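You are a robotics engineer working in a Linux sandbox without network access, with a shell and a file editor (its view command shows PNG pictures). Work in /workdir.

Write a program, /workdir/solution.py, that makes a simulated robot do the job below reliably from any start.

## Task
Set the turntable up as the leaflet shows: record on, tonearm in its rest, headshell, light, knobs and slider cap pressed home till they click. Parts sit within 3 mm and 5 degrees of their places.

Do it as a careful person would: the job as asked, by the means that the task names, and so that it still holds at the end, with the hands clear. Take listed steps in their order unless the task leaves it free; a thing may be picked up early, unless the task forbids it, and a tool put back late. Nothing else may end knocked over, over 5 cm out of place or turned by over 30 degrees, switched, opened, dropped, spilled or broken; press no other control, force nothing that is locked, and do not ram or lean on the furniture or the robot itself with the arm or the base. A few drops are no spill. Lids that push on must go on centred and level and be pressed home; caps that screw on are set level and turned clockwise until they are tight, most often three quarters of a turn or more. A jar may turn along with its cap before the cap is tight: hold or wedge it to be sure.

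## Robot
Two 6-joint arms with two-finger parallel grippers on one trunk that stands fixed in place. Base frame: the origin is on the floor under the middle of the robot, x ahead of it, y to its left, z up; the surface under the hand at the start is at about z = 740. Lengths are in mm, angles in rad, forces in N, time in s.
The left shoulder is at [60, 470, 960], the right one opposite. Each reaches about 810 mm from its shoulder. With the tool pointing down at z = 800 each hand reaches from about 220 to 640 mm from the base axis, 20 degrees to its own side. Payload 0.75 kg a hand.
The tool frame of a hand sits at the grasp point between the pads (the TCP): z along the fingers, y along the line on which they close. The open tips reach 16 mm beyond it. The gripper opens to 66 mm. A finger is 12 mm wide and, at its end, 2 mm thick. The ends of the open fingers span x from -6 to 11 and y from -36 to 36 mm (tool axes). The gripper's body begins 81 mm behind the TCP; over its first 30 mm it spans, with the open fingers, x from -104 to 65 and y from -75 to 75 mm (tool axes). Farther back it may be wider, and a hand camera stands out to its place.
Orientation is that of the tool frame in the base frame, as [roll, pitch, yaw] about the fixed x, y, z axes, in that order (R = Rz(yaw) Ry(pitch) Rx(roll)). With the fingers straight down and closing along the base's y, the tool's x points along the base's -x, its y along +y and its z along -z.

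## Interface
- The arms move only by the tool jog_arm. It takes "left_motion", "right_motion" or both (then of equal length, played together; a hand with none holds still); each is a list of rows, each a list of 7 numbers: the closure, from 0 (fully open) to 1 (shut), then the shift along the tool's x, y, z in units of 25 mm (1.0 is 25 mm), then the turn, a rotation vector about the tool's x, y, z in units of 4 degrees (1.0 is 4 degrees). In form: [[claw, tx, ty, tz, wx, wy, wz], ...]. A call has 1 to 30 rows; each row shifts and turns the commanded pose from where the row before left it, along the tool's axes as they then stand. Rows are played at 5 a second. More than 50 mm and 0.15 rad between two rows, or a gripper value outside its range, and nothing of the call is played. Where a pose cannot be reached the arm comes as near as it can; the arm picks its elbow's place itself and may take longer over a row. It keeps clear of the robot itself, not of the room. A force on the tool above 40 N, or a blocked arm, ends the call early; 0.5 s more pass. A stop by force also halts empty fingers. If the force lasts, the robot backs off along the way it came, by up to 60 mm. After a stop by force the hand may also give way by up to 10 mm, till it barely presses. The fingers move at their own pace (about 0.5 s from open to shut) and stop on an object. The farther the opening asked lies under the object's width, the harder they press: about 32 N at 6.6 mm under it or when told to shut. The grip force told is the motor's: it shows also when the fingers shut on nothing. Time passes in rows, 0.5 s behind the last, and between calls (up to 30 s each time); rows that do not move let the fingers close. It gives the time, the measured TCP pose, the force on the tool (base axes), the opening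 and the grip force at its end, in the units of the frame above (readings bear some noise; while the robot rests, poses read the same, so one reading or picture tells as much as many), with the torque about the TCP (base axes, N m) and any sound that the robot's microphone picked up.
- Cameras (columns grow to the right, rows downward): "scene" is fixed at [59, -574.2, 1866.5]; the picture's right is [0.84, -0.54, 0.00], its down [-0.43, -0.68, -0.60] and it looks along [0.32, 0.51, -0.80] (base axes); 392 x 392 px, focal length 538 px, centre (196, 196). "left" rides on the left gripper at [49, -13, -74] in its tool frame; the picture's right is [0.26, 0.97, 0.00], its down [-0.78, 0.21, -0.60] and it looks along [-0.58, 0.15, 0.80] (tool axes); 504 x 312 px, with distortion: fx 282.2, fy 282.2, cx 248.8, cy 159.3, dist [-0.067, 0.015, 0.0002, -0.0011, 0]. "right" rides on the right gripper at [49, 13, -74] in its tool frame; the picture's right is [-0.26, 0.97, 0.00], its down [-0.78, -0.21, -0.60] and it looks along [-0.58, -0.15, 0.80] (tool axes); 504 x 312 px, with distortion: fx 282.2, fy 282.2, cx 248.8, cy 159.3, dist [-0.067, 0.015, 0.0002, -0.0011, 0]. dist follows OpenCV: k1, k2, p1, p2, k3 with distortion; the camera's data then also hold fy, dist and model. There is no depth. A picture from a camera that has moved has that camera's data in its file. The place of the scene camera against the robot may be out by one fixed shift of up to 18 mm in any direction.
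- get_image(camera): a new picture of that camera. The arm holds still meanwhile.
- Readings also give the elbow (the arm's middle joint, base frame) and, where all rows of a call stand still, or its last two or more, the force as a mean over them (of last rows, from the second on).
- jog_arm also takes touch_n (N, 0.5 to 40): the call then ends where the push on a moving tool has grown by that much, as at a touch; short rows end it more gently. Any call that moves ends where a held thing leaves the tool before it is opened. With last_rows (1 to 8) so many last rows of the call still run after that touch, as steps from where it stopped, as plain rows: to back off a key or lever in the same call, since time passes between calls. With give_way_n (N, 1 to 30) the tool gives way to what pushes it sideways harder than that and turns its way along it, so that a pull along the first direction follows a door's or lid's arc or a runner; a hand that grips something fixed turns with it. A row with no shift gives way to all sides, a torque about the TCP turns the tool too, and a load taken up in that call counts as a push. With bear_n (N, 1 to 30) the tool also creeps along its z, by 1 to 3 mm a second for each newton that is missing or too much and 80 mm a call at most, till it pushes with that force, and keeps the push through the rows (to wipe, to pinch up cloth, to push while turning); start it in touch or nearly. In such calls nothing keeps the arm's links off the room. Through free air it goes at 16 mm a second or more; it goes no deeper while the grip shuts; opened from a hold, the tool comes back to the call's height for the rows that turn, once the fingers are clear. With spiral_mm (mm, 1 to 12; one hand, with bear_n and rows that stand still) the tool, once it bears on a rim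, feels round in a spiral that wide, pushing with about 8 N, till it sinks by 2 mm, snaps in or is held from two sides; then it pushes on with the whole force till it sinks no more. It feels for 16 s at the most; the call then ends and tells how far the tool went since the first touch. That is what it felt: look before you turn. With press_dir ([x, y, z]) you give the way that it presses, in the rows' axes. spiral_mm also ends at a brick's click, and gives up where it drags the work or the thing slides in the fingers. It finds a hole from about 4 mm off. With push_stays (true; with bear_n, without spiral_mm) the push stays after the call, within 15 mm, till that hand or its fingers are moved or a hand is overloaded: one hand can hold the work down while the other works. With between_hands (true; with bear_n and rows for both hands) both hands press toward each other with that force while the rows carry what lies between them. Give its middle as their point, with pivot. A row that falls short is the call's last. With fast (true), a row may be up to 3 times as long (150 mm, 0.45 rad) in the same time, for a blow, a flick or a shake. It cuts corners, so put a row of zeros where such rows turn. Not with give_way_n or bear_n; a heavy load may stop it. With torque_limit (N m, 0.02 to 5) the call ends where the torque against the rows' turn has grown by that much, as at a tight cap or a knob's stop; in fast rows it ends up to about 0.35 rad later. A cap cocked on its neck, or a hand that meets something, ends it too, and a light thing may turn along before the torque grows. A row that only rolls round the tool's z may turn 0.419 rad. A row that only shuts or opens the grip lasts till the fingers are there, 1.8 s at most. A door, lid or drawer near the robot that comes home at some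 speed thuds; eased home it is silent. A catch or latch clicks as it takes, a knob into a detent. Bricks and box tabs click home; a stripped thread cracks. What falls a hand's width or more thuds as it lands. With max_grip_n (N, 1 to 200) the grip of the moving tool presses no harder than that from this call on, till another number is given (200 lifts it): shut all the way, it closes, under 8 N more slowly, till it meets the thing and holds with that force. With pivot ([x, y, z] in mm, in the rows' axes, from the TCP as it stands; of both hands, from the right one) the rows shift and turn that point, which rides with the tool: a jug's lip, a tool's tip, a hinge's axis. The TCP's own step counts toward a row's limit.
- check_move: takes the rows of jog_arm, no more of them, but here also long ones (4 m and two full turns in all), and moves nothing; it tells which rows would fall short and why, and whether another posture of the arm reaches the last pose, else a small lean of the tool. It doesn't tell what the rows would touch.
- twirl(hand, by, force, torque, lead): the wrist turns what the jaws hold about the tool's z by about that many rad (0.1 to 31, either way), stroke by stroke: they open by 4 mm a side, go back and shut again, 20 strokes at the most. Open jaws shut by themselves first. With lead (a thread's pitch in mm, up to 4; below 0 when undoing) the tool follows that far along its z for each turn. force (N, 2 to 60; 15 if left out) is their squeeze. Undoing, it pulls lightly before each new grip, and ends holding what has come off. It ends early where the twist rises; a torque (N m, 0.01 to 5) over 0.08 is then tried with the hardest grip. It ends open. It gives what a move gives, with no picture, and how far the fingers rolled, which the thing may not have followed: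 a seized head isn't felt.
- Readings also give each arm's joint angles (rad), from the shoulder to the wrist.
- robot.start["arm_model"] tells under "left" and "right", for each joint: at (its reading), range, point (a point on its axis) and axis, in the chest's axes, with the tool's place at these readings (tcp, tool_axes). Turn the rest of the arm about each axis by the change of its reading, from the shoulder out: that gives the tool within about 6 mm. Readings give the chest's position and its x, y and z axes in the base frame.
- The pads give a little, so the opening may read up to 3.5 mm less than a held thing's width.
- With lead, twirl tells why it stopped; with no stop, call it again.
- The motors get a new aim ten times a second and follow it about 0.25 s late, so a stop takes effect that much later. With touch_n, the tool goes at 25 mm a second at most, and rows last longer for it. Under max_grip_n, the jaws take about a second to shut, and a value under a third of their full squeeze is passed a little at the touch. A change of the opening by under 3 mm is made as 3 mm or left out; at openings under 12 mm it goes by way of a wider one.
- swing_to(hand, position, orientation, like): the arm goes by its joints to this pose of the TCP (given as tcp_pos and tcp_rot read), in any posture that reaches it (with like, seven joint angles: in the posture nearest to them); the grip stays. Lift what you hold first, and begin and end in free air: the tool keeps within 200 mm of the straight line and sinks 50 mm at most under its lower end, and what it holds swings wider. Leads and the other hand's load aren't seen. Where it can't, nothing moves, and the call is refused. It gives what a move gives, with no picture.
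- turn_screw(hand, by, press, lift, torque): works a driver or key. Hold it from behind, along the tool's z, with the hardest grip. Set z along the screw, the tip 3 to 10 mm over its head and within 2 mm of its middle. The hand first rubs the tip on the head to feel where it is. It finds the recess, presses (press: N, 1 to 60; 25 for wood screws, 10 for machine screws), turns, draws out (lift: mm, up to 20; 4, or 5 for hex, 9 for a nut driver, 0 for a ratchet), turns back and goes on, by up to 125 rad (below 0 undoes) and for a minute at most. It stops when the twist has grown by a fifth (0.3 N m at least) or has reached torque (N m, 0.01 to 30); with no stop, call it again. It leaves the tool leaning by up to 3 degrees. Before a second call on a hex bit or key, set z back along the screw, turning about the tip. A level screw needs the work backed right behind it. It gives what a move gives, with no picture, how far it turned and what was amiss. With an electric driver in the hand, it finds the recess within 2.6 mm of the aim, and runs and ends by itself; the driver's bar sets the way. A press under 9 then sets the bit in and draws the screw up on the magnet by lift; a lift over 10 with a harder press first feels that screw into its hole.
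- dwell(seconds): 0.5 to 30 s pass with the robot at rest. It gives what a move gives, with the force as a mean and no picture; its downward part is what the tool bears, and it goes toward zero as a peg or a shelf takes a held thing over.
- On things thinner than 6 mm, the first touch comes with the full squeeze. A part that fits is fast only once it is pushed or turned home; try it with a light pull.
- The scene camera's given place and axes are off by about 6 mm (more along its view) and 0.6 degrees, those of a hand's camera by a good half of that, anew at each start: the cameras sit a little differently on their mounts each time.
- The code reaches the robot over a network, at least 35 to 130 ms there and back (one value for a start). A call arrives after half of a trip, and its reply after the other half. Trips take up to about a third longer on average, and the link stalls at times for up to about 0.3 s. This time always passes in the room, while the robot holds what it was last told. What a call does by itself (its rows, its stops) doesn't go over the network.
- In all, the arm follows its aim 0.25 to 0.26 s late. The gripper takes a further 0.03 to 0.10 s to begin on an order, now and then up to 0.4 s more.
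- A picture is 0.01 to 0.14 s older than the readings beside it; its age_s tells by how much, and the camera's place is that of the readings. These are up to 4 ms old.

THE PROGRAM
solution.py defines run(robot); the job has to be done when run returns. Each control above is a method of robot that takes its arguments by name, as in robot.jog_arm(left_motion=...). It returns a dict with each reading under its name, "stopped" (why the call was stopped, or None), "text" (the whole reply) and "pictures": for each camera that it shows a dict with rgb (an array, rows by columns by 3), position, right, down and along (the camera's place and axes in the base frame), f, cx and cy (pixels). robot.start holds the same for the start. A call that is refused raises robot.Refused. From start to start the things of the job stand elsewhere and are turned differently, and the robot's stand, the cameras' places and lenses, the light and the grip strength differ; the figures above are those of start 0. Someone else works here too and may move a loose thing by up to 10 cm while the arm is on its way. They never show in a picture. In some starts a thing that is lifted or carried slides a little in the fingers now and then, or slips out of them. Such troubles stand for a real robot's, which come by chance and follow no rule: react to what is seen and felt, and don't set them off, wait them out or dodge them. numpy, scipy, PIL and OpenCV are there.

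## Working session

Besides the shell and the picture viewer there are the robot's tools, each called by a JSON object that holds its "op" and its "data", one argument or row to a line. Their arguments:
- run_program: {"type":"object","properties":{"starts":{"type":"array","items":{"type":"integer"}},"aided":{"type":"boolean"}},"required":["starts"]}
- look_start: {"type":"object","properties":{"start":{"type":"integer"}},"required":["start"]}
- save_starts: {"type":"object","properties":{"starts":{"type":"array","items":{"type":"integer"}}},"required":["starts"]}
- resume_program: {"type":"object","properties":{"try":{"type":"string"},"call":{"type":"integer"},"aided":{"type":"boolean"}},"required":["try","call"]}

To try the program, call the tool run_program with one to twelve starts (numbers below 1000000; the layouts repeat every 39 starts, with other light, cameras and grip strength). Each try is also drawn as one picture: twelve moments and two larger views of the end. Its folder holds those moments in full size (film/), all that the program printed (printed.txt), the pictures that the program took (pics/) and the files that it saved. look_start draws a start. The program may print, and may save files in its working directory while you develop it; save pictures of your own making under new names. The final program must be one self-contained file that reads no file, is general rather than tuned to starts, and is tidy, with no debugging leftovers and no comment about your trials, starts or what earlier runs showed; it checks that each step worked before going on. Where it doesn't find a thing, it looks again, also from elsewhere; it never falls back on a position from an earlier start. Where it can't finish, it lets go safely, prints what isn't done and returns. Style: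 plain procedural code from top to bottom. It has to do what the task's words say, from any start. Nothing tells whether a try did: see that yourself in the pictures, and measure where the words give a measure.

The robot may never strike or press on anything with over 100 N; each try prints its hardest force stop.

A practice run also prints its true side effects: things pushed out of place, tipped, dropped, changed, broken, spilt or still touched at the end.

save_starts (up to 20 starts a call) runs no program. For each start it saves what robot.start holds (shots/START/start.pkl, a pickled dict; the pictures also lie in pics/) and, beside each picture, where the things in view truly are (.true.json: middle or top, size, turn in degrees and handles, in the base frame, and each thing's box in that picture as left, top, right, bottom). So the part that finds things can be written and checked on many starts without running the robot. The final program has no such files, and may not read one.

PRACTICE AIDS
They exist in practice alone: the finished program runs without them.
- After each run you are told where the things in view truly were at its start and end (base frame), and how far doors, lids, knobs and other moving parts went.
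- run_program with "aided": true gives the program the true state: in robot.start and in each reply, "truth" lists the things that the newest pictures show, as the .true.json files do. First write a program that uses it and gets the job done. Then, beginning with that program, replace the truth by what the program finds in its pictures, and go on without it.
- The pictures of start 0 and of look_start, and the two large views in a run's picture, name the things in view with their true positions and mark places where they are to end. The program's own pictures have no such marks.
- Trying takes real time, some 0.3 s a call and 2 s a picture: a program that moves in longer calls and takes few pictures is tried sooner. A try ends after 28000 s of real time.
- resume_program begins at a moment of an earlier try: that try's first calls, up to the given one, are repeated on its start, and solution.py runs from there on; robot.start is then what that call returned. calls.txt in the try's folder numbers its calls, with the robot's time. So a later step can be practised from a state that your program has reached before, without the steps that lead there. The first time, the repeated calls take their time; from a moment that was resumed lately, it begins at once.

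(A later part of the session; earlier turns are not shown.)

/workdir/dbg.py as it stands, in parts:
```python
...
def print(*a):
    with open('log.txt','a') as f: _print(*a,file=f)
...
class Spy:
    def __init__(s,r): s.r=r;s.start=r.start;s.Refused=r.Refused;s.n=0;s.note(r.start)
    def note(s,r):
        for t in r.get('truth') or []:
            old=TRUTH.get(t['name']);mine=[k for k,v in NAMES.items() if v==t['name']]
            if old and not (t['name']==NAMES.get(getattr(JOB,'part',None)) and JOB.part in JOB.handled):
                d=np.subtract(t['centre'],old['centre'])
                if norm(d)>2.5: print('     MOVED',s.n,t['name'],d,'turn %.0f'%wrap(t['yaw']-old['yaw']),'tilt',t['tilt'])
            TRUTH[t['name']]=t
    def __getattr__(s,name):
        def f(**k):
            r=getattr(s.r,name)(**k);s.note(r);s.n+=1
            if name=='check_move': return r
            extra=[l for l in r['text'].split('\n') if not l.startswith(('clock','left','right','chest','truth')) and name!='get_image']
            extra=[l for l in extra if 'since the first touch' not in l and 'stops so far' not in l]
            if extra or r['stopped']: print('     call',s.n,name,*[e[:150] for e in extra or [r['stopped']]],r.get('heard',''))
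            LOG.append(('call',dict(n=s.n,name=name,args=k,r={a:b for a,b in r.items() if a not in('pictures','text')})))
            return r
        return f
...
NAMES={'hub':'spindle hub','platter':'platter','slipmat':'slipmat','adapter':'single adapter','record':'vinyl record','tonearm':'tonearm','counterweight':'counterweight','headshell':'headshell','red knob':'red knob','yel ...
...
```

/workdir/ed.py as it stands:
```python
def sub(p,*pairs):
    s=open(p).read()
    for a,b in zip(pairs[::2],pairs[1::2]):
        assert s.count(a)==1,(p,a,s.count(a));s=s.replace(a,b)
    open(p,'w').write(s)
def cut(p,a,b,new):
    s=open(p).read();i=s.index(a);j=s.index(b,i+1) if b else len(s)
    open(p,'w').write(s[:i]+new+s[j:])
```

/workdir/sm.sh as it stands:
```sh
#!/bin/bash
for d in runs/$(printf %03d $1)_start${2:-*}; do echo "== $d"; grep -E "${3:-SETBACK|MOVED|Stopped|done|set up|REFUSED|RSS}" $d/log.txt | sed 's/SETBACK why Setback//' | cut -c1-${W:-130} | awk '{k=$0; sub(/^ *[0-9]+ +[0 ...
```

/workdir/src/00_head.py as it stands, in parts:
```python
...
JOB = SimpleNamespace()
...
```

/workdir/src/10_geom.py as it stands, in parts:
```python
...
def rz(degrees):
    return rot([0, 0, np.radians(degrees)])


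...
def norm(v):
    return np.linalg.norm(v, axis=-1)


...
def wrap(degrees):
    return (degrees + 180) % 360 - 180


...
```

{"op": "run_program", "data": {
  "starts": [78,83,88,89,92,97,102,103,104,105,108,113],
  "aided": true
}}

```text
start 78: the program ran to its end; ended at 1161 s after 693 calls; force stops 0; side effects: none; picture: runs/039_start78/film.png
truly, at the start (base frame, mm): turntable base middle [445.0, 23.0, 780.0], turned -89.0 degrees; spindle hub middle [261.0, 150.0, 761.0], turned -90.0 degrees; platter middle [344.0, 335.0, 747.0], turned 169.0 degrees; slipmat middle [526.0, 295.0, 832.0], turned -89.0 degrees; single adapter middle [266.0, 21.0, 748.0], turned 7.0 degrees; vinyl record middle [584.0, 296.0, 835.0], turned -89.0 degrees; tonearm middle [532.0, -180.0, 753.0], turned -87.0 degrees; counterweight middle [431.0, -250.0, 770.0], turned -91.0 degrees; headshell middle [261.0, -153.0, 749.0], turned -76.0 degrees; target light middle [590.0, 84.0, 747.0], turned 75.0 degrees; red knob middle [348.0, -237.0, 749.0], turned 176.0 degrees; blue knob middle [252.0, 73.0, 749.0], turned -176.0 degrees; slider cap middle [372.0, -176.0, 747.0], turned 38.0 degrees; parts block middle [456.0, -250.0, 750.0], turned -91.0 degrees; record rack middle [556.0, 296.0, 760.0], turned -89.0 degrees
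truly, at the end (base frame, mm): turntable base middle [406.0, 28.0, 780.0], turned -95.0 degrees; single adapter middle [425.0, 91.0, 817.0], turned 63.0 degrees; vinyl record middle [425.0, 91.0, 810.0], turned 27.0 degrees; tonearm middle [426.0, -31.0, 810.0], turned -96.0 degrees; counterweight middle [482.0, -37.0, 816.0], turned 84.0 degrees; headshell middle [333.0, -22.0, 812.0], turned -96.0 degrees; target light middle [322.0, 33.0, 813.0], turned 102.0 degrees; red knob middle [466.0, -104.0, 797.0], turned -58.0 degrees; yellow knob middle [416.0, -99.0, 797.0], turned 102.0 degrees; blue knob middle [366.0, -94.0, 797.0], turned 69.0 degrees; slider cap middle [315.0, -89.0, 796.0], turned -95.0 degrees

start 83: the program ran to its end; ended at 191 s after 113 calls; force stops 0; side effects: none; picture: runs/039_start83/film.png
truly, at the start (base frame, mm): turntable base middle [554.0, 22.0, 780.0], turned 97.0 degrees; spindle hub middle [452.0, 243.0, 761.0], turned 178.0 degrees; platter middle [418.0, 376.0, 747.0], turned 86.0 degrees; slipmat middle [603.0, 307.0, 832.0], turned -72.0 degrees; single adapter middle [336.0, 149.0, 748.0], turned 170.0 degrees; vinyl record middle [658.0, 325.0, 835.0], turned -72.0 degrees; tonearm middle [564.0, -215.0, 753.0], turned -89.0 degrees; counterweight middle [573.0, -285.0, 770.0], turned -99.0 degrees; headshell middle [419.0, -184.0, 749.0], turned -112.0 degrees; target light middle [478.0, -321.0, 747.0], turned 118.0 degrees; red knob middle [353.0, 76.0, 749.0], turned -16.0 degrees; yellow knob middle [423.0, -297.0, 749.0], turned -48.0 degrees; blue knob middle [344.0, -126.0, 749.0], turned 75.0 degrees; slider cap middle [317.0, -6.0, 747.0], turned -111.0 degrees; parts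 block middle [598.0, -288.0, 750.0], turned -99.0 degrees
truly, at the end (base frame, mm): turntable base middle [553.0, 22.0, 780.0], turned 96.0 degrees; spindle hub middle [549.0, -43.0, 808.0], turned -124.0 degrees; platter middle [418.0, 376.0, 747.0], turned 86.0 degrees; slipmat middle [603.0, 307.0, 832.0], turned -72.0 degrees; single adapter middle [336.0, 149.0, 748.0], turned 170.0 degrees; vinyl record middle [658.0, 325.0, 835.0], turned -72.0 degrees; tonearm middle [564.0, -215.0, 753.0], turned -89.0 degrees; counterweight middle [573.0, -285.0, 770.0], turned -99.0 degrees; headshell middle [419.0, -184.0, 749.0], turned -112.0 degrees; target light middle [478.0, -321.0, 747.0], turned 118.0 degrees; red knob middle [353.0, 76.0, 749.0], turned -16.0 degrees; yellow knob middle [423.0, -297.0, 749.0], turned -48.0 degrees; blue knob middle [344.0, -126.0, 749.0], turned 75.0 degrees; slider cap middle [317.0, -6.0, 747.0], turned -111.0 degrees

start 88: the program ran to its end; ended at 1495 s after 805 calls; force stops 0; side effects: none; picture: runs/039_start88/film.png
truly, at the start (base frame, mm): turntable base middle [540.0, 65.0, 780.0], turned -82.0 degrees; spindle hub middle [357.0, 152.0, 761.0], turned -109.0 degrees; platter middle [412.0, 383.0, 747.0], turned -8.0 degrees; slipmat middle [549.0, 373.0, 832.0], turned -92.0 degrees; single adapter middle [362.0, -94.0, 748.0], turned 85.0 degrees; vinyl record middle [607.0, 372.0, 835.0], turned -92.0 degrees; tonearm middle [534.0, -145.0, 753.0], turned -91.0 degrees; counterweight middle [488.0, -221.0, 770.0], turned -93.0 degrees; headshell middle [334.0, -33.0, 749.0], turned -112.0 degrees; target light middle [295.0, -211.0, 747.0], turned 98.0 degrees; red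 knob middle [420.0, -168.0, 749.0], turned -123.0 degrees; yellow knob middle [368.0, 80.0, 749.0], turned 57.0 degrees; blue knob middle [367.0, 257.0, 749.0], turned 114.0 degrees; slider cap middle [386.0, -255.0, 747.0], turned -178.0 degrees; parts block middle [513.0, -221.0, 750.0], turned -93.0 degrees
truly, at the end (base frame, mm): turntable base middle [506.0, 36.0, 780.0], turned -78.0 degrees; platter middle [505.0, 102.0, 799.0], turned -161.0 degrees; single adapter middle [505.0, 101.0, 817.0], turned 108.0 degrees; vinyl record middle [505.0, 102.0, 810.0], turned -107.0 degrees; tonearm middle [543.0, -15.0, 810.0], turned -78.0 degrees; counterweight middle [594.0, -4.0, 816.0], turned -78.0 degrees; headshell middle [451.0, -34.0, 812.0], turned -79.0 degrees; target light middle [425.0, 15.0, 812.0], turned -155.0 degrees; red knob middle [603.0, -72.0, 797.0], turned 170.0 degrees; yellow knob middle [554.0, -82.0, 797.0], turned 85.0 degrees; blue knob middle [505.0, -93.0, 797.0], turned -154.0 degrees; slider cap middle [454.0, -104.0, 796.0], turned -78.0 degrees

start 89: the program ran to its end; ended at 1554 s after 887 calls; force stops 0; side effects: none; picture: runs/039_start89/film.png
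truly, at the start (base frame, mm): turntable base middle [541.0, 132.0, 780.0], turned -88.0 degrees; spindle hub middle [354.0, 282.0, 761.0], turned 12.0 degrees; platter middle [408.0, 429.0, 747.0], turned -177.0 degrees; slipmat middle [614.0, 415.0, 832.0], turned -73.0 degrees; single adapter middle [375.0, 49.0, 748.0], turned -144.0 degrees; vinyl record middle [670.0, 432.0, 835.0], turned -73.0 degrees; tonearm middle [592.0, -73.0, 753.0], turned -85.0 degrees; counterweight middle [577.0, -166.0, 770.0], turned -89.0 degrees; headshell middle [392.0, -83.0, 749.0], turned -95.0 degrees; target light middle [480.0, -231.0, 747.0], turned -64.0 degrees; red knob middle [312.0, 107.0, 749.0], turned -115.0 degrees; yellow knob middle [289.0, -66.0, 749.0], turned 2.0 degrees; blue knob middle [451.0, -290.0, 749.0], turned 63.0 degrees; slider cap middle [352.0, -123.0, 747.0], turned 71.0 degrees; parts block middle [602.0, -165.0, 750.0], turned -89.0 degrees
truly, at the end (base frame, mm): turntable base middle [540.0, 132.0, 780.0], turned -88.0 degrees; platter middle [551.0, 196.0, 799.0], turned -88.0 degrees; slipmat middle [550.0, 196.0, 808.0], turned -130.0 degrees; single adapter middle [550.0, 196.0, 817.0], turned -62.0 degrees; vinyl record middle [549.0, 196.0, 810.0], turned 24.0 degrees; tonearm middle [568.0, 82.0, 812.0], turned -106.0 degrees; counterweight middle [621.0, 68.0, 815.0], turned -106.0 degrees; headshell middle [318.0, 177.0, 749.0], turned -27.0 degrees; target light middle [480.0, -231.0, 747.0], turned -64.0 degrees; red knob middle [312.0, 107.0, 749.0], turned -115.0 degrees; yellow knob middle [289.0, -66.0, 749.0], turned 2.0 degrees; blue knob middle [451.0, -290.0, 749.0], turned 63.0 degrees; slider cap middle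 [352.0, -123.0, 747.0], turned 71.0 degrees

start 92: the program ran to its end; ended at 1465 s after 908 calls; force stops 3, the hardest at 40 N; side effects: none; picture: runs/039_start92/film.png
truly, at the start (base frame, mm): turntable base middle [469.0, -47.0, 780.0], turned 91.0 degrees; spindle hub middle [302.0, -130.0, 761.0], turned 53.0 degrees; platter middle [294.0, 348.0, 747.0], turned 120.0 degrees; slipmat middle [555.0, 236.0, 832.0], turned -83.0 degrees; single adapter middle [229.0, -230.0, 748.0], turned 14.0 degrees; vinyl record middle [612.0, 244.0, 835.0], turned -83.0 degrees; tonearm middle [445.0, -248.0, 753.0], turned -82.0 degrees; counterweight middle [440.0, -323.0, 770.0], turned -89.0 degrees; headshell middle [211.0, -153.0, 749.0], turned -120.0 degrees; target light middle [420.0, -433.0, 747.0], turned 123.0 degrees; red knob middle [292.0, -20.0, 749.0], turned 67.0 degrees; yellow knob middle [379.0, -351.0, 749.0], turned 88.0 degrees; blue knob middle [306.0, 94.0, 749.0], turned -81.0 degrees; slider cap middle [369.0, -401.0, 747.0], turned -105.0 degrees; parts block middle [465.0, -322.0, 750.0], turned -89.0 degrees
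truly, at the end (base frame, mm): turntable base middle [469.0, -46.0, 780.0], turned 90.0 degrees; single adapter middle [456.0, -109.0, 817.0], turned 27.0 degrees; vinyl record middle [456.0, -109.0, 810.0], turned 12.0 degrees; tonearm middle [443.0, 12.0, 812.0], turned 91.0 degrees; counterweight middle [389.0, 12.0, 815.0], turned -89.0 degrees; headshell middle [452.0, 227.0, 749.0], turned -140.0 degrees; target light middle [420.0, -433.0, 747.0], turned 123.0 degrees; red knob middle [292.0, -20.0, 749.0], turned 67.0 degrees; yellow knob middle [379.0, -351.0, 749.0], turned 88.0 degrees; blue knob middle [306.0, 94.0, 749.0], turned -81.0 degrees; slider cap middle [369.0, -401.0, 747.0], turned -105.0 degrees

start 97: the program ran to its end; ended at 1699 s after 1014 calls; force stops 0; side effects: none; picture: runs/039_start97/film.png
truly, at the start (base frame, mm): turntable base middle [415.0, -16.0, 780.0], turned -91.0 degrees; spindle hub middle [240.0, 180.0, 761.0], turned -3.0 degrees; platter middle [272.0, 332.0, 747.0], turned 172.0 degrees; slipmat middle [451.0, 254.0, 832.0], turned -78.0 degrees; single adapter middle [251.0, -73.0, 748.0], turned 142.0 degrees; vinyl record middle [508.0, 266.0, 835.0], turned -78.0 degrees; tonearm middle [476.0, -231.0, 753.0], turned -96.0 degrees; counterweight middle [469.0, -317.0, 770.0], turned -115.0 degrees; headshell middle [249.0, -129.0, 749.0], turned -83.0 degrees; target light middle [574.0, -64.0, 747.0], turned -118.0 degrees; red knob middle [324.0, -318.0, 749.0], turned -87.0 degrees; slider cap middle [285.0, -263.0, 747.0], turned 26.0 degrees; record rack middle [480.0, 260.0, 760.0], turned -78.0 degrees
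truly, at the end (base frame, mm): turntable base middle [473.0, -62.0, 780.0], turned -69.0 degrees; platter middle [461.0, 2.0, 799.0], turned 27.0 degrees; slipmat middle [461.0, 2.0, 808.0], turned -124.0 degrees; single adapter middle [461.0, 2.0, 817.0], turned -129.0 degrees; vinyl record middle [462.0, 2.0, 810.0], turned 55.0 degrees; tonearm middle [516.0, -108.0, 810.0], turned -70.0 degrees; counterweight middle [560.0, -91.0, 816.0], turned -70.0 degrees; headshell middle [429.0, -140.0, 812.0], turned -70.0 degrees; target light middle [413.0, -69.0, 792.0], turned 41.0 degrees; red knob middle [584.0, -155.0, 797.0], turned 64.0 degrees; yellow knob middle [537.0, -172.0, 797.0], turned 63.0 degrees; blue knob middle [491.0, -190.0, 797.0], turned -22.0 degrees; slider cap middle [442.0, -208.0, 796.0], turned -69.0 degrees

start 102: the program ran to its end; ended at 203 s after 117 calls; force stops 0; side effects: none; picture: runs/039_start102/film.png
truly, at the start (base frame, mm): turntable base middle [524.0, -41.0, 780.0], turned -90.0 degrees; spindle hub middle [352.0, 98.0, 761.0], turned -105.0 degrees; platter middle [398.0, 247.0, 747.0], turned 96.0 degrees; slipmat middle [623.0, 240.0, 832.0], turned -94.0 degrees; single adapter middle [325.0, -41.0, 748.0], turned 139.0 degrees; vinyl record middle [681.0, 236.0, 835.0], turned -94.0 degrees; tonearm middle [550.0, -245.0, 753.0], turned -80.0 degrees; counterweight middle [565.0, -321.0, 770.0], turned -91.0 degrees; headshell middle [365.0, -199.0, 749.0], turned -111.0 degrees; target light middle [319.0, -124.0, 747.0], turned 126.0 degrees; red knob middle [531.0, -407.0, 749.0], turned 101.0 degrees; yellow knob middle [438.0, -278.0, 749.0], turned -40.0 degrees; blue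 knob middle [369.0, -347.0, 749.0], turned 139.0 degrees; slider cap middle [672.0, -179.0, 747.0], turned -94.0 degrees; parts block middle [590.0, -321.0, 750.0], turned -91.0 degrees; record rack middle [652.0, 237.0, 760.0], turned -94.0 degrees
truly, at the end (base frame, mm): turntable base middle [523.0, -40.0, 780.0], turned -90.0 degrees; spindle hub middle [535.0, 25.0, 808.0], turned -69.0 degrees; platter middle [398.0, 247.0, 747.0], turned 96.0 degrees; slipmat middle [623.0, 240.0, 832.0], turned -94.0 degrees; single adapter middle [325.0, -41.0, 748.0], turned 139.0 degrees; vinyl record middle [681.0, 236.0, 835.0], turned -94.0 degrees; tonearm middle [550.0, -245.0, 753.0], turned -80.0 degrees; counterweight middle [565.0, -321.0, 770.0], turned -91.0 degrees; headshell middle [365.0, -199.0, 749.0], turned -111.0 degrees; target light middle [319.0, -124.0, 747.0], turned 126.0 degrees; red knob middle [531.0, -407.0, 749.0], turned 101.0 degrees; yellow knob middle [438.0, -278.0, 749.0], turned -40.0 degrees; blue knob middle [369.0, -347.0, 749.0], turned 139.0 degrees; slider cap middle [672.0, -179.0, 747.0], turned -94.0 degrees

start 103: the program ran to its end; ended at 1208 s after 717 calls; force stops 0; side effects: none; picture: runs/039_start103/film.png
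truly, at the start (base frame, mm): turntable base middle [448.0, 53.0, 780.0], turned 92.0 degrees; spindle hub middle [271.0, 281.0, 761.0], turned 173.0 degrees; platter middle [316.0, 422.0, 747.0], turned 101.0 degrees; slipmat middle [484.0, 407.0, 832.0], turned -117.0 degrees; single adapter middle [264.0, 110.0, 748.0], turned 130.0 degrees; vinyl record middle [536.0, 381.0, 835.0], turned -117.0 degrees; tonearm middle [447.0, -182.0, 753.0], turned -91.0 degrees; counterweight middle [472.0, -263.0, 770.0], turned -103.0 degrees; headshell middle [383.0, -140.0, 749.0], turned -93.0 degrees; target light middle [555.0, -183.0, 747.0], turned -104.0 degrees; red knob middle [334.0, -231.0, 749.0], turned 11.0 degrees; yellow knob middle [279.0, -1.0, 749.0], turned 61.0 degrees; blue knob middle [296.0, -101.0, 749.0], turned -167.0 degrees; slider cap middle [277.0, -294.0, 747.0], turned -61.0 degrees; parts block middle [497.0, -267.0, 750.0], turned -103.0 degrees; record rack middle [510.0, 394.0, 760.0], turned -117.0 degrees
truly, at the end (base frame, mm): turntable base middle [465.0, 83.0, 780.0], turned 88.0 degrees; platter middle [451.0, 20.0, 799.0], turned -132.0 degrees; slipmat middle [451.0, 20.0, 808.0], turned 40.0 degrees; single adapter middle [451.0, 20.0, 817.0], turned -29.0 degrees; vinyl record middle [450.0, 20.0, 810.0], turned 43.0 degrees; tonearm middle [442.0, 142.0, 810.0], turned 88.0 degrees; counterweight middle [390.0, 144.0, 816.0], turned -92.0 degrees; headshell middle [535.0, 139.0, 812.0], turned 88.0 degrees; target light middle [549.0, 84.0, 813.0], turned -108.0 degrees; red knob middle [398.0, 212.0, 797.0], turned -132.0 degrees; yellow knob middle [448.0, 210.0, 797.0], turned 149.0 degrees; blue knob middle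 [498.0, 208.0, 797.0], turned -170.0 degrees; slider cap middle [550.0, 207.0, 796.0], turned 88.0 degrees

start 104: the program ran to its end; ended at 1828 s after 1162 calls; force stops 0; side effects: none; picture: runs/039_start104/film.png
truly, at the start (base frame, mm): turntable base middle [583.0, 12.0, 780.0], turned -87.0 degrees; spindle hub middle [370.0, -203.0, 761.0], turned 130.0 degrees; platter middle [437.0, 410.0, 747.0], turned -157.0 degrees; slipmat middle [608.0, 324.0, 832.0], turned -94.0 degrees; single adapter middle [360.0, -23.0, 748.0], turned -63.0 degrees; vinyl record middle [666.0, 320.0, 835.0], turned -94.0 degrees; tonearm middle [597.0, -190.0, 753.0], turned -85.0 degrees; counterweight middle [629.0, -267.0, 770.0], turned -99.0 degrees; headshell middle [408.0, -93.0, 749.0], turned -108.0 degrees; target light middle [442.0, -211.0, 747.0], turned 112.0 degrees; red knob middle [508.0, -334.0, 749.0], turned -111.0 degrees; yellow knob middle [413.0, -49.0, 749.0], turned 92.0 degrees; blue knob middle [442.0, -332.0, 749.0], turned 28.0 degrees; slider cap middle [595.0, -355.0, 747.0], turned -92.0 degrees; parts block middle [654.0, -270.0, 750.0], turned -99.0 degrees
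truly, at the end (base frame, mm): turntable base middle [582.0, 13.0, 780.0], turned -87.0 degrees; platter middle [591.0, 77.0, 800.0], turned 114.0 degrees; slipmat middle [591.0, 77.0, 808.0], turned 33.0 degrees; vinyl record middle [639.0, 52.0, 815.0], turned 17.0 degrees; tonearm middle [597.0, -190.0, 753.0], turned -85.0 degrees; counterweight middle [629.0, -267.0, 770.0], turned -99.0 degrees; headshell middle [408.0, -93.0, 749.0], turned -108.0 degrees; target light middle [442.0, -211.0, 747.0], turned 112.0 degrees; red knob middle [508.0, -334.0, 749.0], turned -111.0 degrees; yellow knob middle [413.0, -49.0, 749.0], turned 92.0 degrees; blue knob middle [442.0, -332.0, 749.0], turned 28.0 degrees; slider cap middle [595.0, -355.0, 747.0], turned -92.0 degrees

start 105: the program ran to its end; ended at 1130 s after 729 calls; force stops 0; side effects: none; picture: runs/039_start105/film.png
truly, at the start (base frame, mm): turntable base middle [405.0, -25.0, 780.0], turned -88.0 degrees; spindle hub middle [245.0, 94.0, 761.0], turned 88.0 degrees; platter middle [314.0, 288.0, 747.0], turned 84.0 degrees; slipmat middle [449.0, 256.0, 832.0], turned -85.0 degrees; single adapter middle [229.0, -46.0, 748.0], turned 59.0 degrees; vinyl record middle [507.0, 260.0, 835.0], turned -85.0 degrees; tonearm middle [430.0, -248.0, 753.0], turned -93.0 degrees; counterweight middle [445.0, -337.0, 770.0], turned -105.0 degrees; headshell middle [232.0, -221.0, 749.0], turned -72.0 degrees; target light middle [562.0, -57.0, 747.0], turned -153.0 degrees; red knob middle [316.0, -385.0, 749.0], turned 139.0 degrees; yellow knob middle [215.0, -147.0, 749.0], turned -6.0 degrees; blue knob middle [376.0, -340.0, 749.0], turned 156.0 degrees; slider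 cap middle [569.0, -286.0, 747.0], turned -164.0 degrees; record rack middle [478.0, 258.0, 760.0], turned -85.0 degrees; parts block middle [469.0, -343.0, 750.0], turned -105.0 degrees
truly, at the end (base frame, mm): turntable base middle [378.0, -4.0, 780.0], turned -96.0 degrees; spindle hub middle [398.0, 58.0, 808.0], turned -149.0 degrees; platter middle [398.0, 57.0, 799.0], turned -56.0 degrees; single adapter middle [398.0, 57.0, 817.0], turned -174.0 degrees; vinyl record middle [397.0, 57.0, 810.0], turned 20.0 degrees; tonearm middle [397.0, -65.0, 810.0], turned -96.0 degrees; counterweight middle [452.0, -71.0, 816.0], turned 84.0 degrees; headshell middle [304.0, -55.0, 812.0], turned -96.0 degrees; target light middle [294.0, 1.0, 813.0], turned -122.0 degrees; red knob middle [436.0, -137.0, 797.0], turned 13.0 degrees; yellow knob middle [386.0, -132.0, 797.0], turned -151.0 degrees; blue knob middle [337.0, -127.0, 797.0], turned -31.0 degrees; slider cap middle [285.0, -121.0, 796.0], turned -96.0 degrees

start 108: the program ran to its end; ended at 911 s after 501 calls; force stops 0; side effects: none; picture: runs/039_start108/film.png
truly, at the start (base frame, mm): turntable base middle [609.0, -44.0, 780.0], turned -87.0 degrees; spindle hub middle [369.0, -131.0, 761.0], turned 7.0 degrees; platter middle [448.0, 265.0, 747.0], turned 118.0 degrees; slipmat middle [612.0, 287.0, 832.0], turned -96.0 degrees; single adapter middle [428.0, 91.0, 748.0], turned -7.0 degrees; vinyl record middle [670.0, 281.0, 835.0], turned -96.0 degrees; tonearm middle [600.0, -247.0, 753.0], turned -89.0 degrees; counterweight middle [548.0, -379.0, 770.0], turned -51.0 degrees; headshell middle [438.0, -210.0, 749.0], turned -117.0 degrees; target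 light middle [462.0, -281.0, 747.0], turned 62.0 degrees; red knob middle [748.0, -281.0, 749.0], turned -36.0 degrees; yellow knob middle [366.0, -342.0, 749.0], turned -159.0 degrees; blue knob middle [355.0, 56.0, 749.0], turned 140.0 degrees; slider cap middle [361.0, -269.0, 747.0], turned -139.0 degrees; parts block middle [567.0, -362.0, 750.0], turned -51.0 degrees; record rack middle [641.0, 284.0, 760.0], turned -96.0 degrees
truly, at the end (base frame, mm): turntable base middle [608.0, -44.0, 780.0], turned -86.0 degrees; spindle hub middle [616.0, 21.0, 808.0], turned 46.0 degrees; platter middle [428.0, 227.0, 747.0], turned 120.0 degrees; slipmat middle [612.0, 287.0, 832.0], turned -96.0 degrees; single adapter middle [428.0, 91.0, 748.0], turned -7.0 degrees; vinyl record middle [670.0, 281.0, 835.0], turned -96.0 degrees; tonearm middle [600.0, -247.0, 753.0], turned -89.0 degrees; counterweight middle [548.0, -379.0, 770.0], turned -51.0 degrees; headshell middle [438.0, -210.0, 749.0], turned -117.0 degrees; target light middle [462.0, -281.0, 747.0], turned 62.0 degrees; red knob middle [748.0, -281.0, 749.0], turned -36.0 degrees; yellow knob middle [366.0, -342.0, 749.0], turned -159.0 degrees; blue knob middle [355.0, 56.0, 749.0], turned 140.0 degrees; slider cap middle [361.0, -269.0, 747.0], turned -139.0 degrees

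start 113: the program ran to its end; ended at 415 s after 241 calls; force stops 0; side effects: none; picture: runs/039_start113/film.png
truly, at the start (base frame, mm): turntable base middle [560.0, 56.0, 780.0], turned -90.0 degrees; spindle hub middle [365.0, 231.0, 761.0], turned 176.0 degrees; platter middle [448.0, 366.0, 747.0], turned 80.0 degrees; slipmat middle [616.0, 376.0, 832.0], turned -105.0 degrees; single adapter middle [393.0, 110.0, 748.0], turned -61.0 degrees; vinyl record middle [672.0, 360.0, 835.0], turned -105.0 degrees; tonearm middle [556.0, -184.0, 753.0], turned -88.0 degrees; counterweight middle [558.0, -274.0, 770.0], turned -79.0 degrees; headshell middle [407.0, -159.0, 749.0], turned -85.0 degrees; target light middle [406.0, -93.0, 747.0], turned -135.0 degrees; red knob middle [344.0, -142.0, 749.0], turned 43.0 degrees; yellow knob middle [405.0, 0.0, 749.0], turned 66.0 degrees; blue knob middle [448.0, -249.0, 749.0], turned 28.0 degrees; slider cap middle [695.0, -137.0, 747.0], turned 39.0 degrees; parts block middle [582.0, -268.0, 750.0], turned -79.0 degrees
truly, at the end (base frame, mm): turntable base middle [560.0, 57.0, 780.0], turned -90.0 degrees; spindle hub middle [572.0, 121.0, 808.0], turned 69.0 degrees; platter middle [572.0, 121.0, 799.0], turned -81.0 degrees; slipmat middle [572.0, 121.0, 808.0], turned 85.0 degrees; single adapter middle [572.0, 121.0, 817.0], turned -20.0 degrees; vinyl record middle [675.0, 366.0, 835.0], turned -106.0 degrees; tonearm middle [556.0, -184.0, 753.0], turned -88.0 degrees; counterweight middle [558.0, -274.0, 770.0], turned -79.0 degrees; headshell middle [407.0, -159.0, 749.0], turned -85.0 degrees; target light middle [406.0, -93.0, 747.0], turned -135.0 degrees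; red knob middle [344.0, -142.0, 749.0], turned 43.0 degrees; yellow knob middle [405.0, 0.0, 749.0], turned 66.0 degrees; blue knob middle [448.0, -249.0, 749.0], turned 28.0 degrees; slider cap middle [695.0, -137.0, 747.0], turned 39.0 degrees
```

```bash
cd /workdir; W=125 ./sm.sh 39 '*' 'SETBACK|MOVED|Stopped|towed|swing refused' | grep -v "^Not done\|^RSS\|^END\|TRUE" | cut -c1-125 | grep -v "tonearm \[.* -[23]\.\] " | head -230
```

```text
== runs/039_start102
     MOVED 85 spindle hub [0. 4. 0.] turn -25 tilt 1
 114  170 ('there is no way to bring the platter to its place')
   (x9)
Stopped: the platter couldn't be fitted (there is no way to bring the platter to its place)
== runs/039_start103
     MOVED 159 turntable base [2. 2. 0.] turn -1 tilt 0
     MOVED 160 turntable base [3. 4. 0.] turn 0 tilt 0
     MOVED 160 spindle hub [3. 5. 0.] turn 0 tilt 0
     MOVED 160 platter [2. 4. 0.] turn 0 tilt 0
     MOVED 162 turntable base [3. 6. 0.] turn -1 tilt 0
     MOVED 162 spindle hub [2. 6. 0.] turn 0 tilt 0
     MOVED 162 platter [3. 6. 0.] turn -1 tilt 0
     MOVED 164 turntable base [2. 3. 0.] turn 0 tilt 0
     MOVED 164 spindle hub [2. 4. 0.] turn 0 tilt 0
     MOVED 164 platter [2. 3. 0.] turn -1 tilt 0
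     MOVED 165 turntable base [4. 8. 0.] turn -1 tilt 0
     MOVED 165 spindle hub [3. 8. 0.] turn -1 tilt 0
     MOVED 165 platter [3. 8. 0.] turn 0 tilt 0
     MOVED 167 turntable base [3. 5. 0.] turn -1 tilt 0
     MOVED 167 spindle hub [2. 5. 0.] turn -1 tilt 0
     MOVED 167 platter [2. 5. 0.] turn -1 tilt 0
 175  271 towed way [29.7 29.7 0.0] by [19.6 31.8 0.0] turn -4.8
 186  290 swing refused q [0.5 -0.0 1.8 -0.0 0.3 -0.4] to [0.9 0.6 2.2 0.0 -1.1 1.6]
 259  443 swing refused q [0.5 0.2 1.7 -0.0 0.4 -0.4] to [0.9 -0.1 2.2 -0.0 -1.1 1.6]
 296  520 swing refused q [0.5 0.7 0.7 -0.0 1.5 -2.6] to [1.2 0.7 1.1 0.1 1.2 2.1]
     MOVED 378 tonearm [-2. -2. -1.] turn 3 tilt 89
 459  790 swing refused q [1.1 0.9 0.9 -0.1 1.0 -2.7] to [1.1 1.0 0.8 -0.1 1.0 -2.7]
 645 1080 swing refused q [1.0 0.3 1.1 0.2 1.3 2.6] to [0.1 0.9 1.4 1.3 1.3 -2.2]
== runs/039_start104
  85  128 ("the fingers didn't shut on the hub as they should")
 114  173 SETBACK why Missing('hub')
     MOVED 223 vinyl record [-3.  0.  0.] turn -1 tilt 91
     MOVED 288 record rack [33.  0.  0.] turn 4 tilt 0
 291  480 swing refused q [0.4 0.2 1.6 0.1 0.3 0.1] to [0.6 0.6 2.0 -0.1 -0.7 -1.6]
 297  498 ("the record isn't in the fingers as it should be")
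 327  548 ('the record has been moved')
 340  566 ("the record isn't in the fingers as it should be")
 478  778 ("the record isn't to be seen")
   (x6)
Stopped: the record couldn't be fitted (the record isn't to be seen)
== runs/039_start105
 172  242 swing refused q [0.5 -0.1 1.5 0.0 1.3 2.1] to [0.8 -0.2 2.7 -0.2 -1.2 1.6]
 246  381 swing refused q [0.4 0.0 1.5 -0.0 1.4 2.1] to [0.7 -0.2 2.1 -1.1 -0.4 -0.6]
 570  872 SETBACK why Missing('light')
     MOVED 607 headshell [-1.  3.  0.] turn -1 tilt 92
     MOVED 607 blue knob [-2.  2.  0.] turn 0 tilt 0
     MOVED 607 slider cap [-2.  2.  0.] turn -1 tilt 0
     MOVED 608 tonearm [-2.  2.  0.] turn -1 tilt 90
     MOVED 608 yellow knob [-2.  2.  0.] turn -1 tilt 0
     MOVED 608 blue knob [-2.  2.  0.] turn -1 tilt 0
     MOVED 608 slider cap [-2.  2.  0.] turn 0 tilt 0
     MOVED 609 spindle hub [0. 3. 0.] turn -1 tilt 0
     MOVED 609 tonearm [-2.  2.  0.] turn 0 tilt 90
     MOVED 609 headshell [-2.  3.  0.] turn -1 tilt 92
     MOVED 609 red knob [-3.  1.  0.] turn -1 tilt 0
     MOVED 609 yellow knob [-3.  2.  0.] turn -1 tilt 0
     MOVED 609 blue knob [-3.  3.  0.] turn -1 tilt 0
     MOVED 609 slider cap [-3.  4.  0.] turn -1 tilt 0
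     MOVED 610 platter [-1.  3.  0.] turn -1 tilt 0
     MOVED 610 single adapter [-1.  3.  0.] turn -1 tilt 0
     MOVED 610 tonearm [-2.  2.  0.] turn -1 tilt 90
     MOVED 610 headshell [-2.  3.  0.] turn -1 tilt 92
     MOVED 610 red knob [-3.  1.  0.] turn 0 tilt 0
     MOVED 610 yellow knob [-3.  2.  0.] turn 0 tilt 0
     MOVED 610 blue knob [-3.  3.  0.] turn 0 tilt 0
     MOVED 610 slider cap [-3.  3.  0.] turn -1 tilt 0
     MOVED 611 turntable base [-3.  3.  0.] turn -1 tilt 0
     MOVED 611 spindle hub [-1.  3.  0.] turn -1 tilt 0
     MOVED 611 slipmat [-1.  3.  0.] turn -1 tilt 180
     MOVED 611 single adapter [-1.  3.  0.] turn -1 tilt 0
     MOVED 611 vinyl record [-2.  2.  0.] turn -1 tilt 0
     MOVED 611 tonearm [-4.  2.  0.] turn -1 tilt 90
     MOVED 611 counterweight [-4.  1.  0.] turn -1 tilt 90
     MOVED 611 headshell [-4.  5.  0.] turn -1 tilt 92
     MOVED 611 red knob [-5.  2.  0.] turn -2 tilt 0
     MOVED 611 yellow knob [-5.  3.  0.] turn -2 tilt 0
     MOVED 611 blue knob [-5.  3.  0.] turn -2 tilt 0
     MOVED 611 slider cap [-5.  5.  0.] turn -1 tilt 0
     MOVED 613 turntable base [-5.  4.  0.] turn -2 tilt 0
     MOVED 613 spindle hub [-3.  3.  0.] turn -2 tilt 0
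     MOVED 613 platter [-3.  3.  0.] turn -2 tilt 0
     MOVED 613 slipmat [-4.  3.  0.] turn -2 tilt 180
     MOVED 613 single adapter [-3.  3.  0.] turn -2 tilt 0
     MOVED 613 vinyl record [-3.  3.  0.] turn -2 tilt 0
     MOVED 613 tonearm [-7.  3.  0.] turn -2 tilt 90
     MOVED 613 counterweight [-7.  2.  0.] turn -2 tilt 90
     MOVED 613 headshell [-7.  6.  0.] turn -2 tilt 92
     MOVED 613 red knob [-10.   2.   0.] turn -2 tilt 0
     MOVED 613 yellow knob [-10.   3.   0.] turn -2 tilt 0
     MOVED 613 blue knob [-10.   5.   0.] turn -2 tilt 0
     MOVED 613 slider cap [-10.   6.   0.] turn -2 tilt 0
     MOVED 615 turntable base [-3.  2.  0.] turn -1 tilt 0
     MOVED 615 spindle hub [-2.  2.  0.] turn -1 tilt 0
     MOVED 615 vinyl record [-2.  2.  0.] turn 0 tilt 0
     MOVED 615 tonearm [-4.  2.  0.] turn -1 tilt 90
     MOVED 615 counterweight [-3.  1.  0.] turn -1 tilt 90
     MOVED 615 headshell [-4.  3.  0.] turn -1 tilt 92
     MOVED 615 red knob [-6.  1.  0.] turn -1 tilt 0
     MOVED 615 yellow knob [-5.  2.  0.] turn -1 tilt 0
     MOVED 615 blue knob [-5.  2.  0.] turn -1 tilt 0
     MOVED 615 slider cap [-5.  4.  0.] turn -1 tilt 0
     MOVED 616 turntable base [-5.  1.  0.] turn -1 tilt 0
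     MOVED 616 spindle hub [-4.  1.  0.] turn 0 tilt 0
     MOVED 616 platter [-4.  1.  0.] turn -1 tilt 0
     MOVED 616 slipmat [-4.  1.  0.] turn -1 tilt 180
     MOVED 616 single adapter [-4.  1.  0.] turn -1 tilt 0
     MOVED 616 vinyl record [-3.  1.  0.] turn -1 tilt 0
     MOVED 616 tonearm [-5.  1.  0.] turn 0 tilt 90
     MOVED 616 counterweight [-5.  0.  0.] turn 0 tilt 90
     MOVED 616 headshell [-5.  2.  0.] turn -1 tilt 92
     MOVED 616 red knob [-6.  1.  0.] turn -1 tilt 0
     MOVED 616 yellow knob [-6.  1.  0.] turn -1 tilt 0
     MOVED 616 blue knob [-6.  2.  0.] turn -1 tilt 0
     MOVED 616 slider cap [-6.  2.  0.] turn -1 tilt 0
     MOVED 618 turntable base [-3.  1.  0.] turn 0 tilt 0
     MOVED 618 spindle hub [-3.  1.  0.] turn 0 tilt 0
     MOVED 618 platter [-3.  0.  0.] turn 0 tilt 0
     MOVED 618 slipmat [-3.  0.  0.] turn -1 tilt 180
     MOVED 618 single adapter [-3.  0.  0.] turn 0 tilt 0
     MOVED 618 vinyl record [-3.  1.  0.] turn -1 tilt 0
     MOVED 618 tonearm [-4.  1.  0.] turn 0 tilt 90
     MOVED 618 counterweight [-4.  0.  0.] turn 0 tilt 90
     MOVED 618 headshell [-3.  1.  0.] turn 0 tilt 92
     MOVED 618 red knob [-4.  0.  0.] turn 0 tilt 0
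     MOVED 618 yellow knob [-4.  1.  0.] turn 0 tilt 0
     MOVED 618 blue knob [-4.  0.  0.] turn 0 tilt 0
     MOVED 618 slider cap [-4.  1.  0.] turn 0 tilt 0
 689 1045 towed way [-29.7 29.7 0.0] by [-26.4 20.2 0.0] turn -8.2
     MOVED 700 target light [1. 6. 0.] turn 108 tilt 91
 703 1074 swing refused q [0.7 1.0 0.9 0.1 0.9 2.8] to [0.9 0.1 1.9 -1.2 -0.2 1.0]
== runs/039_start108
 253  432 ('the hand was stopped')
Stopped: the platter couldn't be fitted (None)
== runs/039_start113
  79  122 ("the fingers didn't shut on the hub as they should")
     MOVED 88 spindle hub [-4. -3.  0.] turn -16 tilt 1
     MOVED 110 platter [-20.  33.   1.] turn 0 tilt 0
     MOVED 111 platter [-23.  38.  -1.] turn 1 tilt 0
 113  172 SETBACK why Missing('platter')
     MOVED 176 vinyl record [2. 6. 0.] turn -1 tilt 91
 180  291 swing refused q [0.4 0.4 0.6 -0.4 1.7 -1.6] to [0.6 0.5 1.3 0.1 0.3 -0.2]
 183  308 swing refused q [0.6 0.5 1.3 0.1 0.3 -0.2] to [0.8 0.6 2.1 0.5 -1.0 1.2]
 237  410 ('there is no way to bring the record to its place')
   (x9)
Stopped: the record couldn't be fitted (there is no way to bring the record to its place)
== runs/039_start78
 171  245 swing refused q [0.4 -0.0 1.6 -0.1 0.5 1.8] to [0.5 0.5 2.4 -0.7 -1.3 1.7]
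 237  362 swing refused q [0.5 0.2 1.8 -0.0 0.3 0.5] to [0.8 0.5 2.4 -0.2 -1.3 -1.6]
 369  579 swing refused q [0.4 0.1 1.4 -0.1 1.4 0.0] to [0.8 0.8 1.0 -0.1 1.3 1.6]
 546  866 swing refused q [0.5 0.3 1.7 -0.6 0.5 0.2] to [0.3 0.4 1.7 -1.5 -1.2 1.0]
     MOVED 595 red knob [-3.  1.  0.] turn -1 tilt 0
     MOVED 595 yellow knob [-3.  1.  0.] turn 0 tilt 0
     MOVED 595 blue knob [-3.  2.  0.] turn -1 tilt 0
     MOVED 595 slider cap [-3.  3.  0.] turn -1 tilt 0
     MOVED 596 turntable base [-4.  2.  0.] turn -1 tilt 0
     MOVED 596 spindle hub [-2.  3.  0.] turn -1 tilt 0
     MOVED 596 platter [-2.  2.  0.] turn -1 tilt 0
     MOVED 596 slipmat [-2.  3.  0.] turn -1 tilt 180
     MOVED 596 single adapter [-2.  2.  0.] turn -1 tilt 0
     MOVED 596 vinyl record [-2.  2.  0.] turn -1 tilt 0
     MOVED 596 tonearm [-5.  2.  0.] turn -1 tilt 90
     MOVED 596 counterweight [-4.  1.  0.] turn -1 tilt 90
     MOVED 596 headshell [-5.  4.  0.] turn -1 tilt 91
     MOVED 596 red knob [-7.  1.  0.] turn -1 tilt 0
     MOVED 596 yellow knob [-7.  2.  0.] turn -2 tilt 0
     MOVED 596 blue knob [-7.  3.  0.] turn -1 tilt 0
     MOVED 596 slider cap [-7.  4.  0.] turn -1 tilt 0
     MOVED 597 turntable base [-3.  3.  0.] turn -2 tilt 0
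     MOVED 597 spindle hub [-2.  2.  0.] turn -1 tilt 0
     MOVED 597 platter [-2.  3.  0.] turn -1 tilt 0
     MOVED 597 slipmat [-2.  2.  0.] turn -1 tilt 180
     MOVED 597 single adapter [-2.  2.  0.] turn -1 tilt 0
     MOVED 597 vinyl record [-2.  2.  0.] turn -1 tilt 0
     MOVED 597 tonearm [-4.  2.  0.] turn -1 tilt 90
     MOVED 597 counterweight [-4.  1.  0.] turn -1 tilt 90
     MOVED 597 headshell [-4.  4.  0.] turn -1 tilt 91
     MOVED 597 red knob [-6.  1.  0.] turn -1 tilt 0
     MOVED 597 yellow knob [-6.  2.  0.] turn -1 tilt 0
     MOVED 597 blue knob [-6.  3.  0.] turn -1 tilt 0
     MOVED 597 slider cap [-6.  5.  0.] turn -2 tilt 0
     MOVED 598 turntable base [-4.  3.  0.] turn -1 tilt 0
     MOVED 598 spindle hub [-2.  2.  0.] turn -1 tilt 0
     MOVED 598 platter [-2.  2.  0.] turn -1 tilt 0
     MOVED 598 slipmat [-2.  2.  0.] turn -1 tilt 180
     MOVED 598 single adapter [-2.  2.  0.] turn -1 tilt 0
     MOVED 598 vinyl record [-2.  3.  0.] turn -1 tilt 0
     MOVED 598 tonearm [-6.  2.  0.] turn -1 tilt 90
     MOVED 598 counterweight [-5.  1.  0.] turn -1 tilt 90
     MOVED 598 headshell [-5.  5.  0.] turn -2 tilt 91
     MOVED 598 red knob [-6.  1.  0.] turn -2 tilt 0
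     MOVED 598 yellow knob [-6.  2.  0.] turn -1 tilt 0
     MOVED 598 blue knob [-6.  4.  0.] turn -2 tilt 0
     MOVED 598 slider cap [-6.  4.  0.] turn -1 tilt 0
     MOVED 599 turntable base [-3.  2.  0.] turn -1 tilt 0
     MOVED 599 spindle hub [-2.  3.  0.] turn -1 tilt 0
     MOVED 599 platter [-2.  2.  0.] turn -1 tilt 0
     MOVED 599 slipmat [-2.  2.  0.] turn -1 tilt 180
     MOVED 599 single adapter [-2.  2.  0.] turn -1 tilt 0
     MOVED 599 vinyl record [-2.  2.  0.] turn -1 tilt 0
     MOVED 599 tonearm [-4.  2.  0.] turn -2 tilt 90
     MOVED 599 counterweight [-4.  0.  0.] turn -2 tilt 90
     MOVED 599 headshell [-5.  4.  0.] turn -1 tilt 91
     MOVED 599 red knob [-7.  1.  0.] turn -1 tilt 0
     MOVED 599 yellow knob [-7.  3.  0.] turn -2 tilt 0
     MOVED 599 blue knob [-6.  3.  0.] turn -1 tilt 0
     MOVED 599 slider cap [-6.  5.  0.] turn -1 tilt 0
     MOVED 600 turntable base [-3.  3.  0.] turn -1 tilt 0
     MOVED 600 spindle hub [-2.  2.  0.] turn -1 tilt 0
     MOVED 600 platter [-2.  2.  0.] turn -1 tilt 0
     MOVED 600 slipmat [-2.  2.  0.] turn -1 tilt 180
     MOVED 600 single adapter [-2.  2.  0.] turn -1 tilt 0
     MOVED 600 vinyl record [-2.  2.  0.] turn -1 tilt 0
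     MOVED 600 tonearm [-5.  2.  0.] turn -1 tilt 90
     MOVED 600 counterweight [-4.  1.  0.] turn -1 tilt 90
     MOVED 600 headshell [-4.  4.  0.] turn -1 tilt 91
     MOVED 600 red knob [-6.  1.  0.] turn -1 tilt 0
     MOVED 600 yellow knob [-5.  2.  0.] turn -1 tilt 0
     MOVED 600 blue knob [-6.  4.  0.] turn -1 tilt 0
     MOVED 600 slider cap [-6.  4.  0.] turn -1 tilt 0
     MOVED 601 turntable base [-4.  2.  0.] turn -2 tilt 0
     MOVED 601 spindle hub [-2.  2.  0.] turn -1 tilt 0
     MOVED 601 platter [-2.  2.  0.] turn -1 tilt 0
     MOVED 601 slipmat [-2.  3.  0.] turn -1 tilt 180
     MOVED 601 single adapter [-2.  3.  0.] turn -1 tilt 0
     MOVED 601 vinyl record [-2.  2.  0.] turn -1 tilt 0
     MOVED 601 tonearm [-4.  2.  0.] turn -1 tilt 90
     MOVED 601 counterweight [-5.  1.  0.] turn -1 tilt 90
     MOVED 601 headshell [-5.  4.  0.] turn -1 tilt 91
     MOVED 601 red knob [-6.  2.  0.] turn -1 tilt 0
```

```bash
cd /workdir; python - <<'EOF'
from ed import *
cut('dbg.py','    def note(s,r):','    def __getattr__','''    def note(s,r):
        T=r.get('truth') or [];B=next((t for t in T if t['name']=='turntable base'),TRUTH.get('turntable base'))
        for t in T:
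            old=TRUTH.get(t['name']);mine=[k for k,v in NAMES.items() if v==t['name']]
            if B: t['rel']=rz(-B['yaw'])@np.subtract(t['centre'],B['centre'])
            if old and not (t['name']==NAMES.get(getattr(JOB,'part',None)) and JOB.part in JOB.handled) and not TOWING:
                d=np.subtract(t['centre'],old['centre'])
                if norm(d)>3.5 and not (mine and mine[0] in JOB.seated and 'rel' in old and norm(t['rel']-old['rel'])<3.5): print('     MOVED',s.n,t['name'],d,'turn %.0f'%wrap(t['yaw']-old['yaw']),'tilt',t['tilt'])
            TRUTH[t['name']]=t
''')
open('dbg.py','a').write('''TOWING=[]
_tow=tow_base
def tow_base(*a):
    TOWING.append(1)
    try: _tow(*a)
    finally: TOWING.clear()
''')
EOF
for s in 83 88 89 92 97; do W=125 ./sm.sh 39 $s 'SETBACK|Stopped|towed' | grep -v "^Not done\|^RSS\|^END\|TRUE"; done; grep -h RSS runs/039*/log.txt runs/039*/printed.txt | tr '\n' ' '
```

```text
== runs/039_start83
 110  158 ('there is no way to bring the platter to its place')
   (x9)
Stopped: the platter couldn't be fitted (there is no way to bring the platter to its place)
== runs/039_start88
 345  620 towed way [-29.7 -29.7 0.0] by [-0.1 0.2 0.0] turn 0.4
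 377  695 towed way [-29.6 -29.9 0.0] by [-3.2 -2.5 0.0] turn 0.4
   (x5)
== runs/039_start89
  91  142 ("the fingers didn't shut on the hub as they should")
 362  654 SETBACK why Missing('counterweight')
 519  969 ("the headshell didn't click")
   (x3)
 645 1171 ("the headshell isn't in the fingers as it should be")
 704 1259 ("the headshell didn't click")
   (x2)
 774 1370 ("the headshell isn't in the fingers as it should be")
 804 1414 ("the headshell didn't click")
 859 1526 ('the hand was stopped')
Stopped: the headshell couldn't be fitted (the hand was stopped)
== runs/039_start92
 160  243 ("the platter isn't in the fingers as it should be")
 191  324 ("the part doesn't go in")
 195  336 ('a swing went astray')
   (x3)
 390  753 ('the tonearm is 10 mm off its place')
   (x2)
 524  959 towed way [-0.0 -42.0 0.0] by [0.0 0.3 0.0] turn -0.8
Stopped: the headshell couldn't be fitted (None)
== runs/039_start97
 407  687 ("the yellow knob isn't in the fingers as it should be")
 570  972 towed way [-42.0 0.0 0.0] by [-39.1 -3.3 0.0] turn -3.5
 579 1016 ("the fingers didn't shut on the light as they should")
 586 1056 SETBACK why Missing('light')
 651 1197 ("the light didn't click")
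 655 1202 SETBACK why Missing('light')
   (x2)
 856 1482 ("the base isn't to be seen")
 861 1488 SETBACK why Missing('light')
1000 1684 ("the base isn't to be seen")
1006 1693 SETBACK why Missing('light')
Stopped: the light couldn't be fitted (light)
RSS 178 CPU 205 RSS 239 CPU 142 RSS 361 CPU 546 RSS 243 CPU 225 RSS 248 CPU 291 RSS 183 CPU 91 RSS 232 CPU 231 RSS 181 CPU 496 RSS 230 CPU 286 RSS 252 CPU 279 RSS 271 CPU 184 RSS 277 CPU 724 
```

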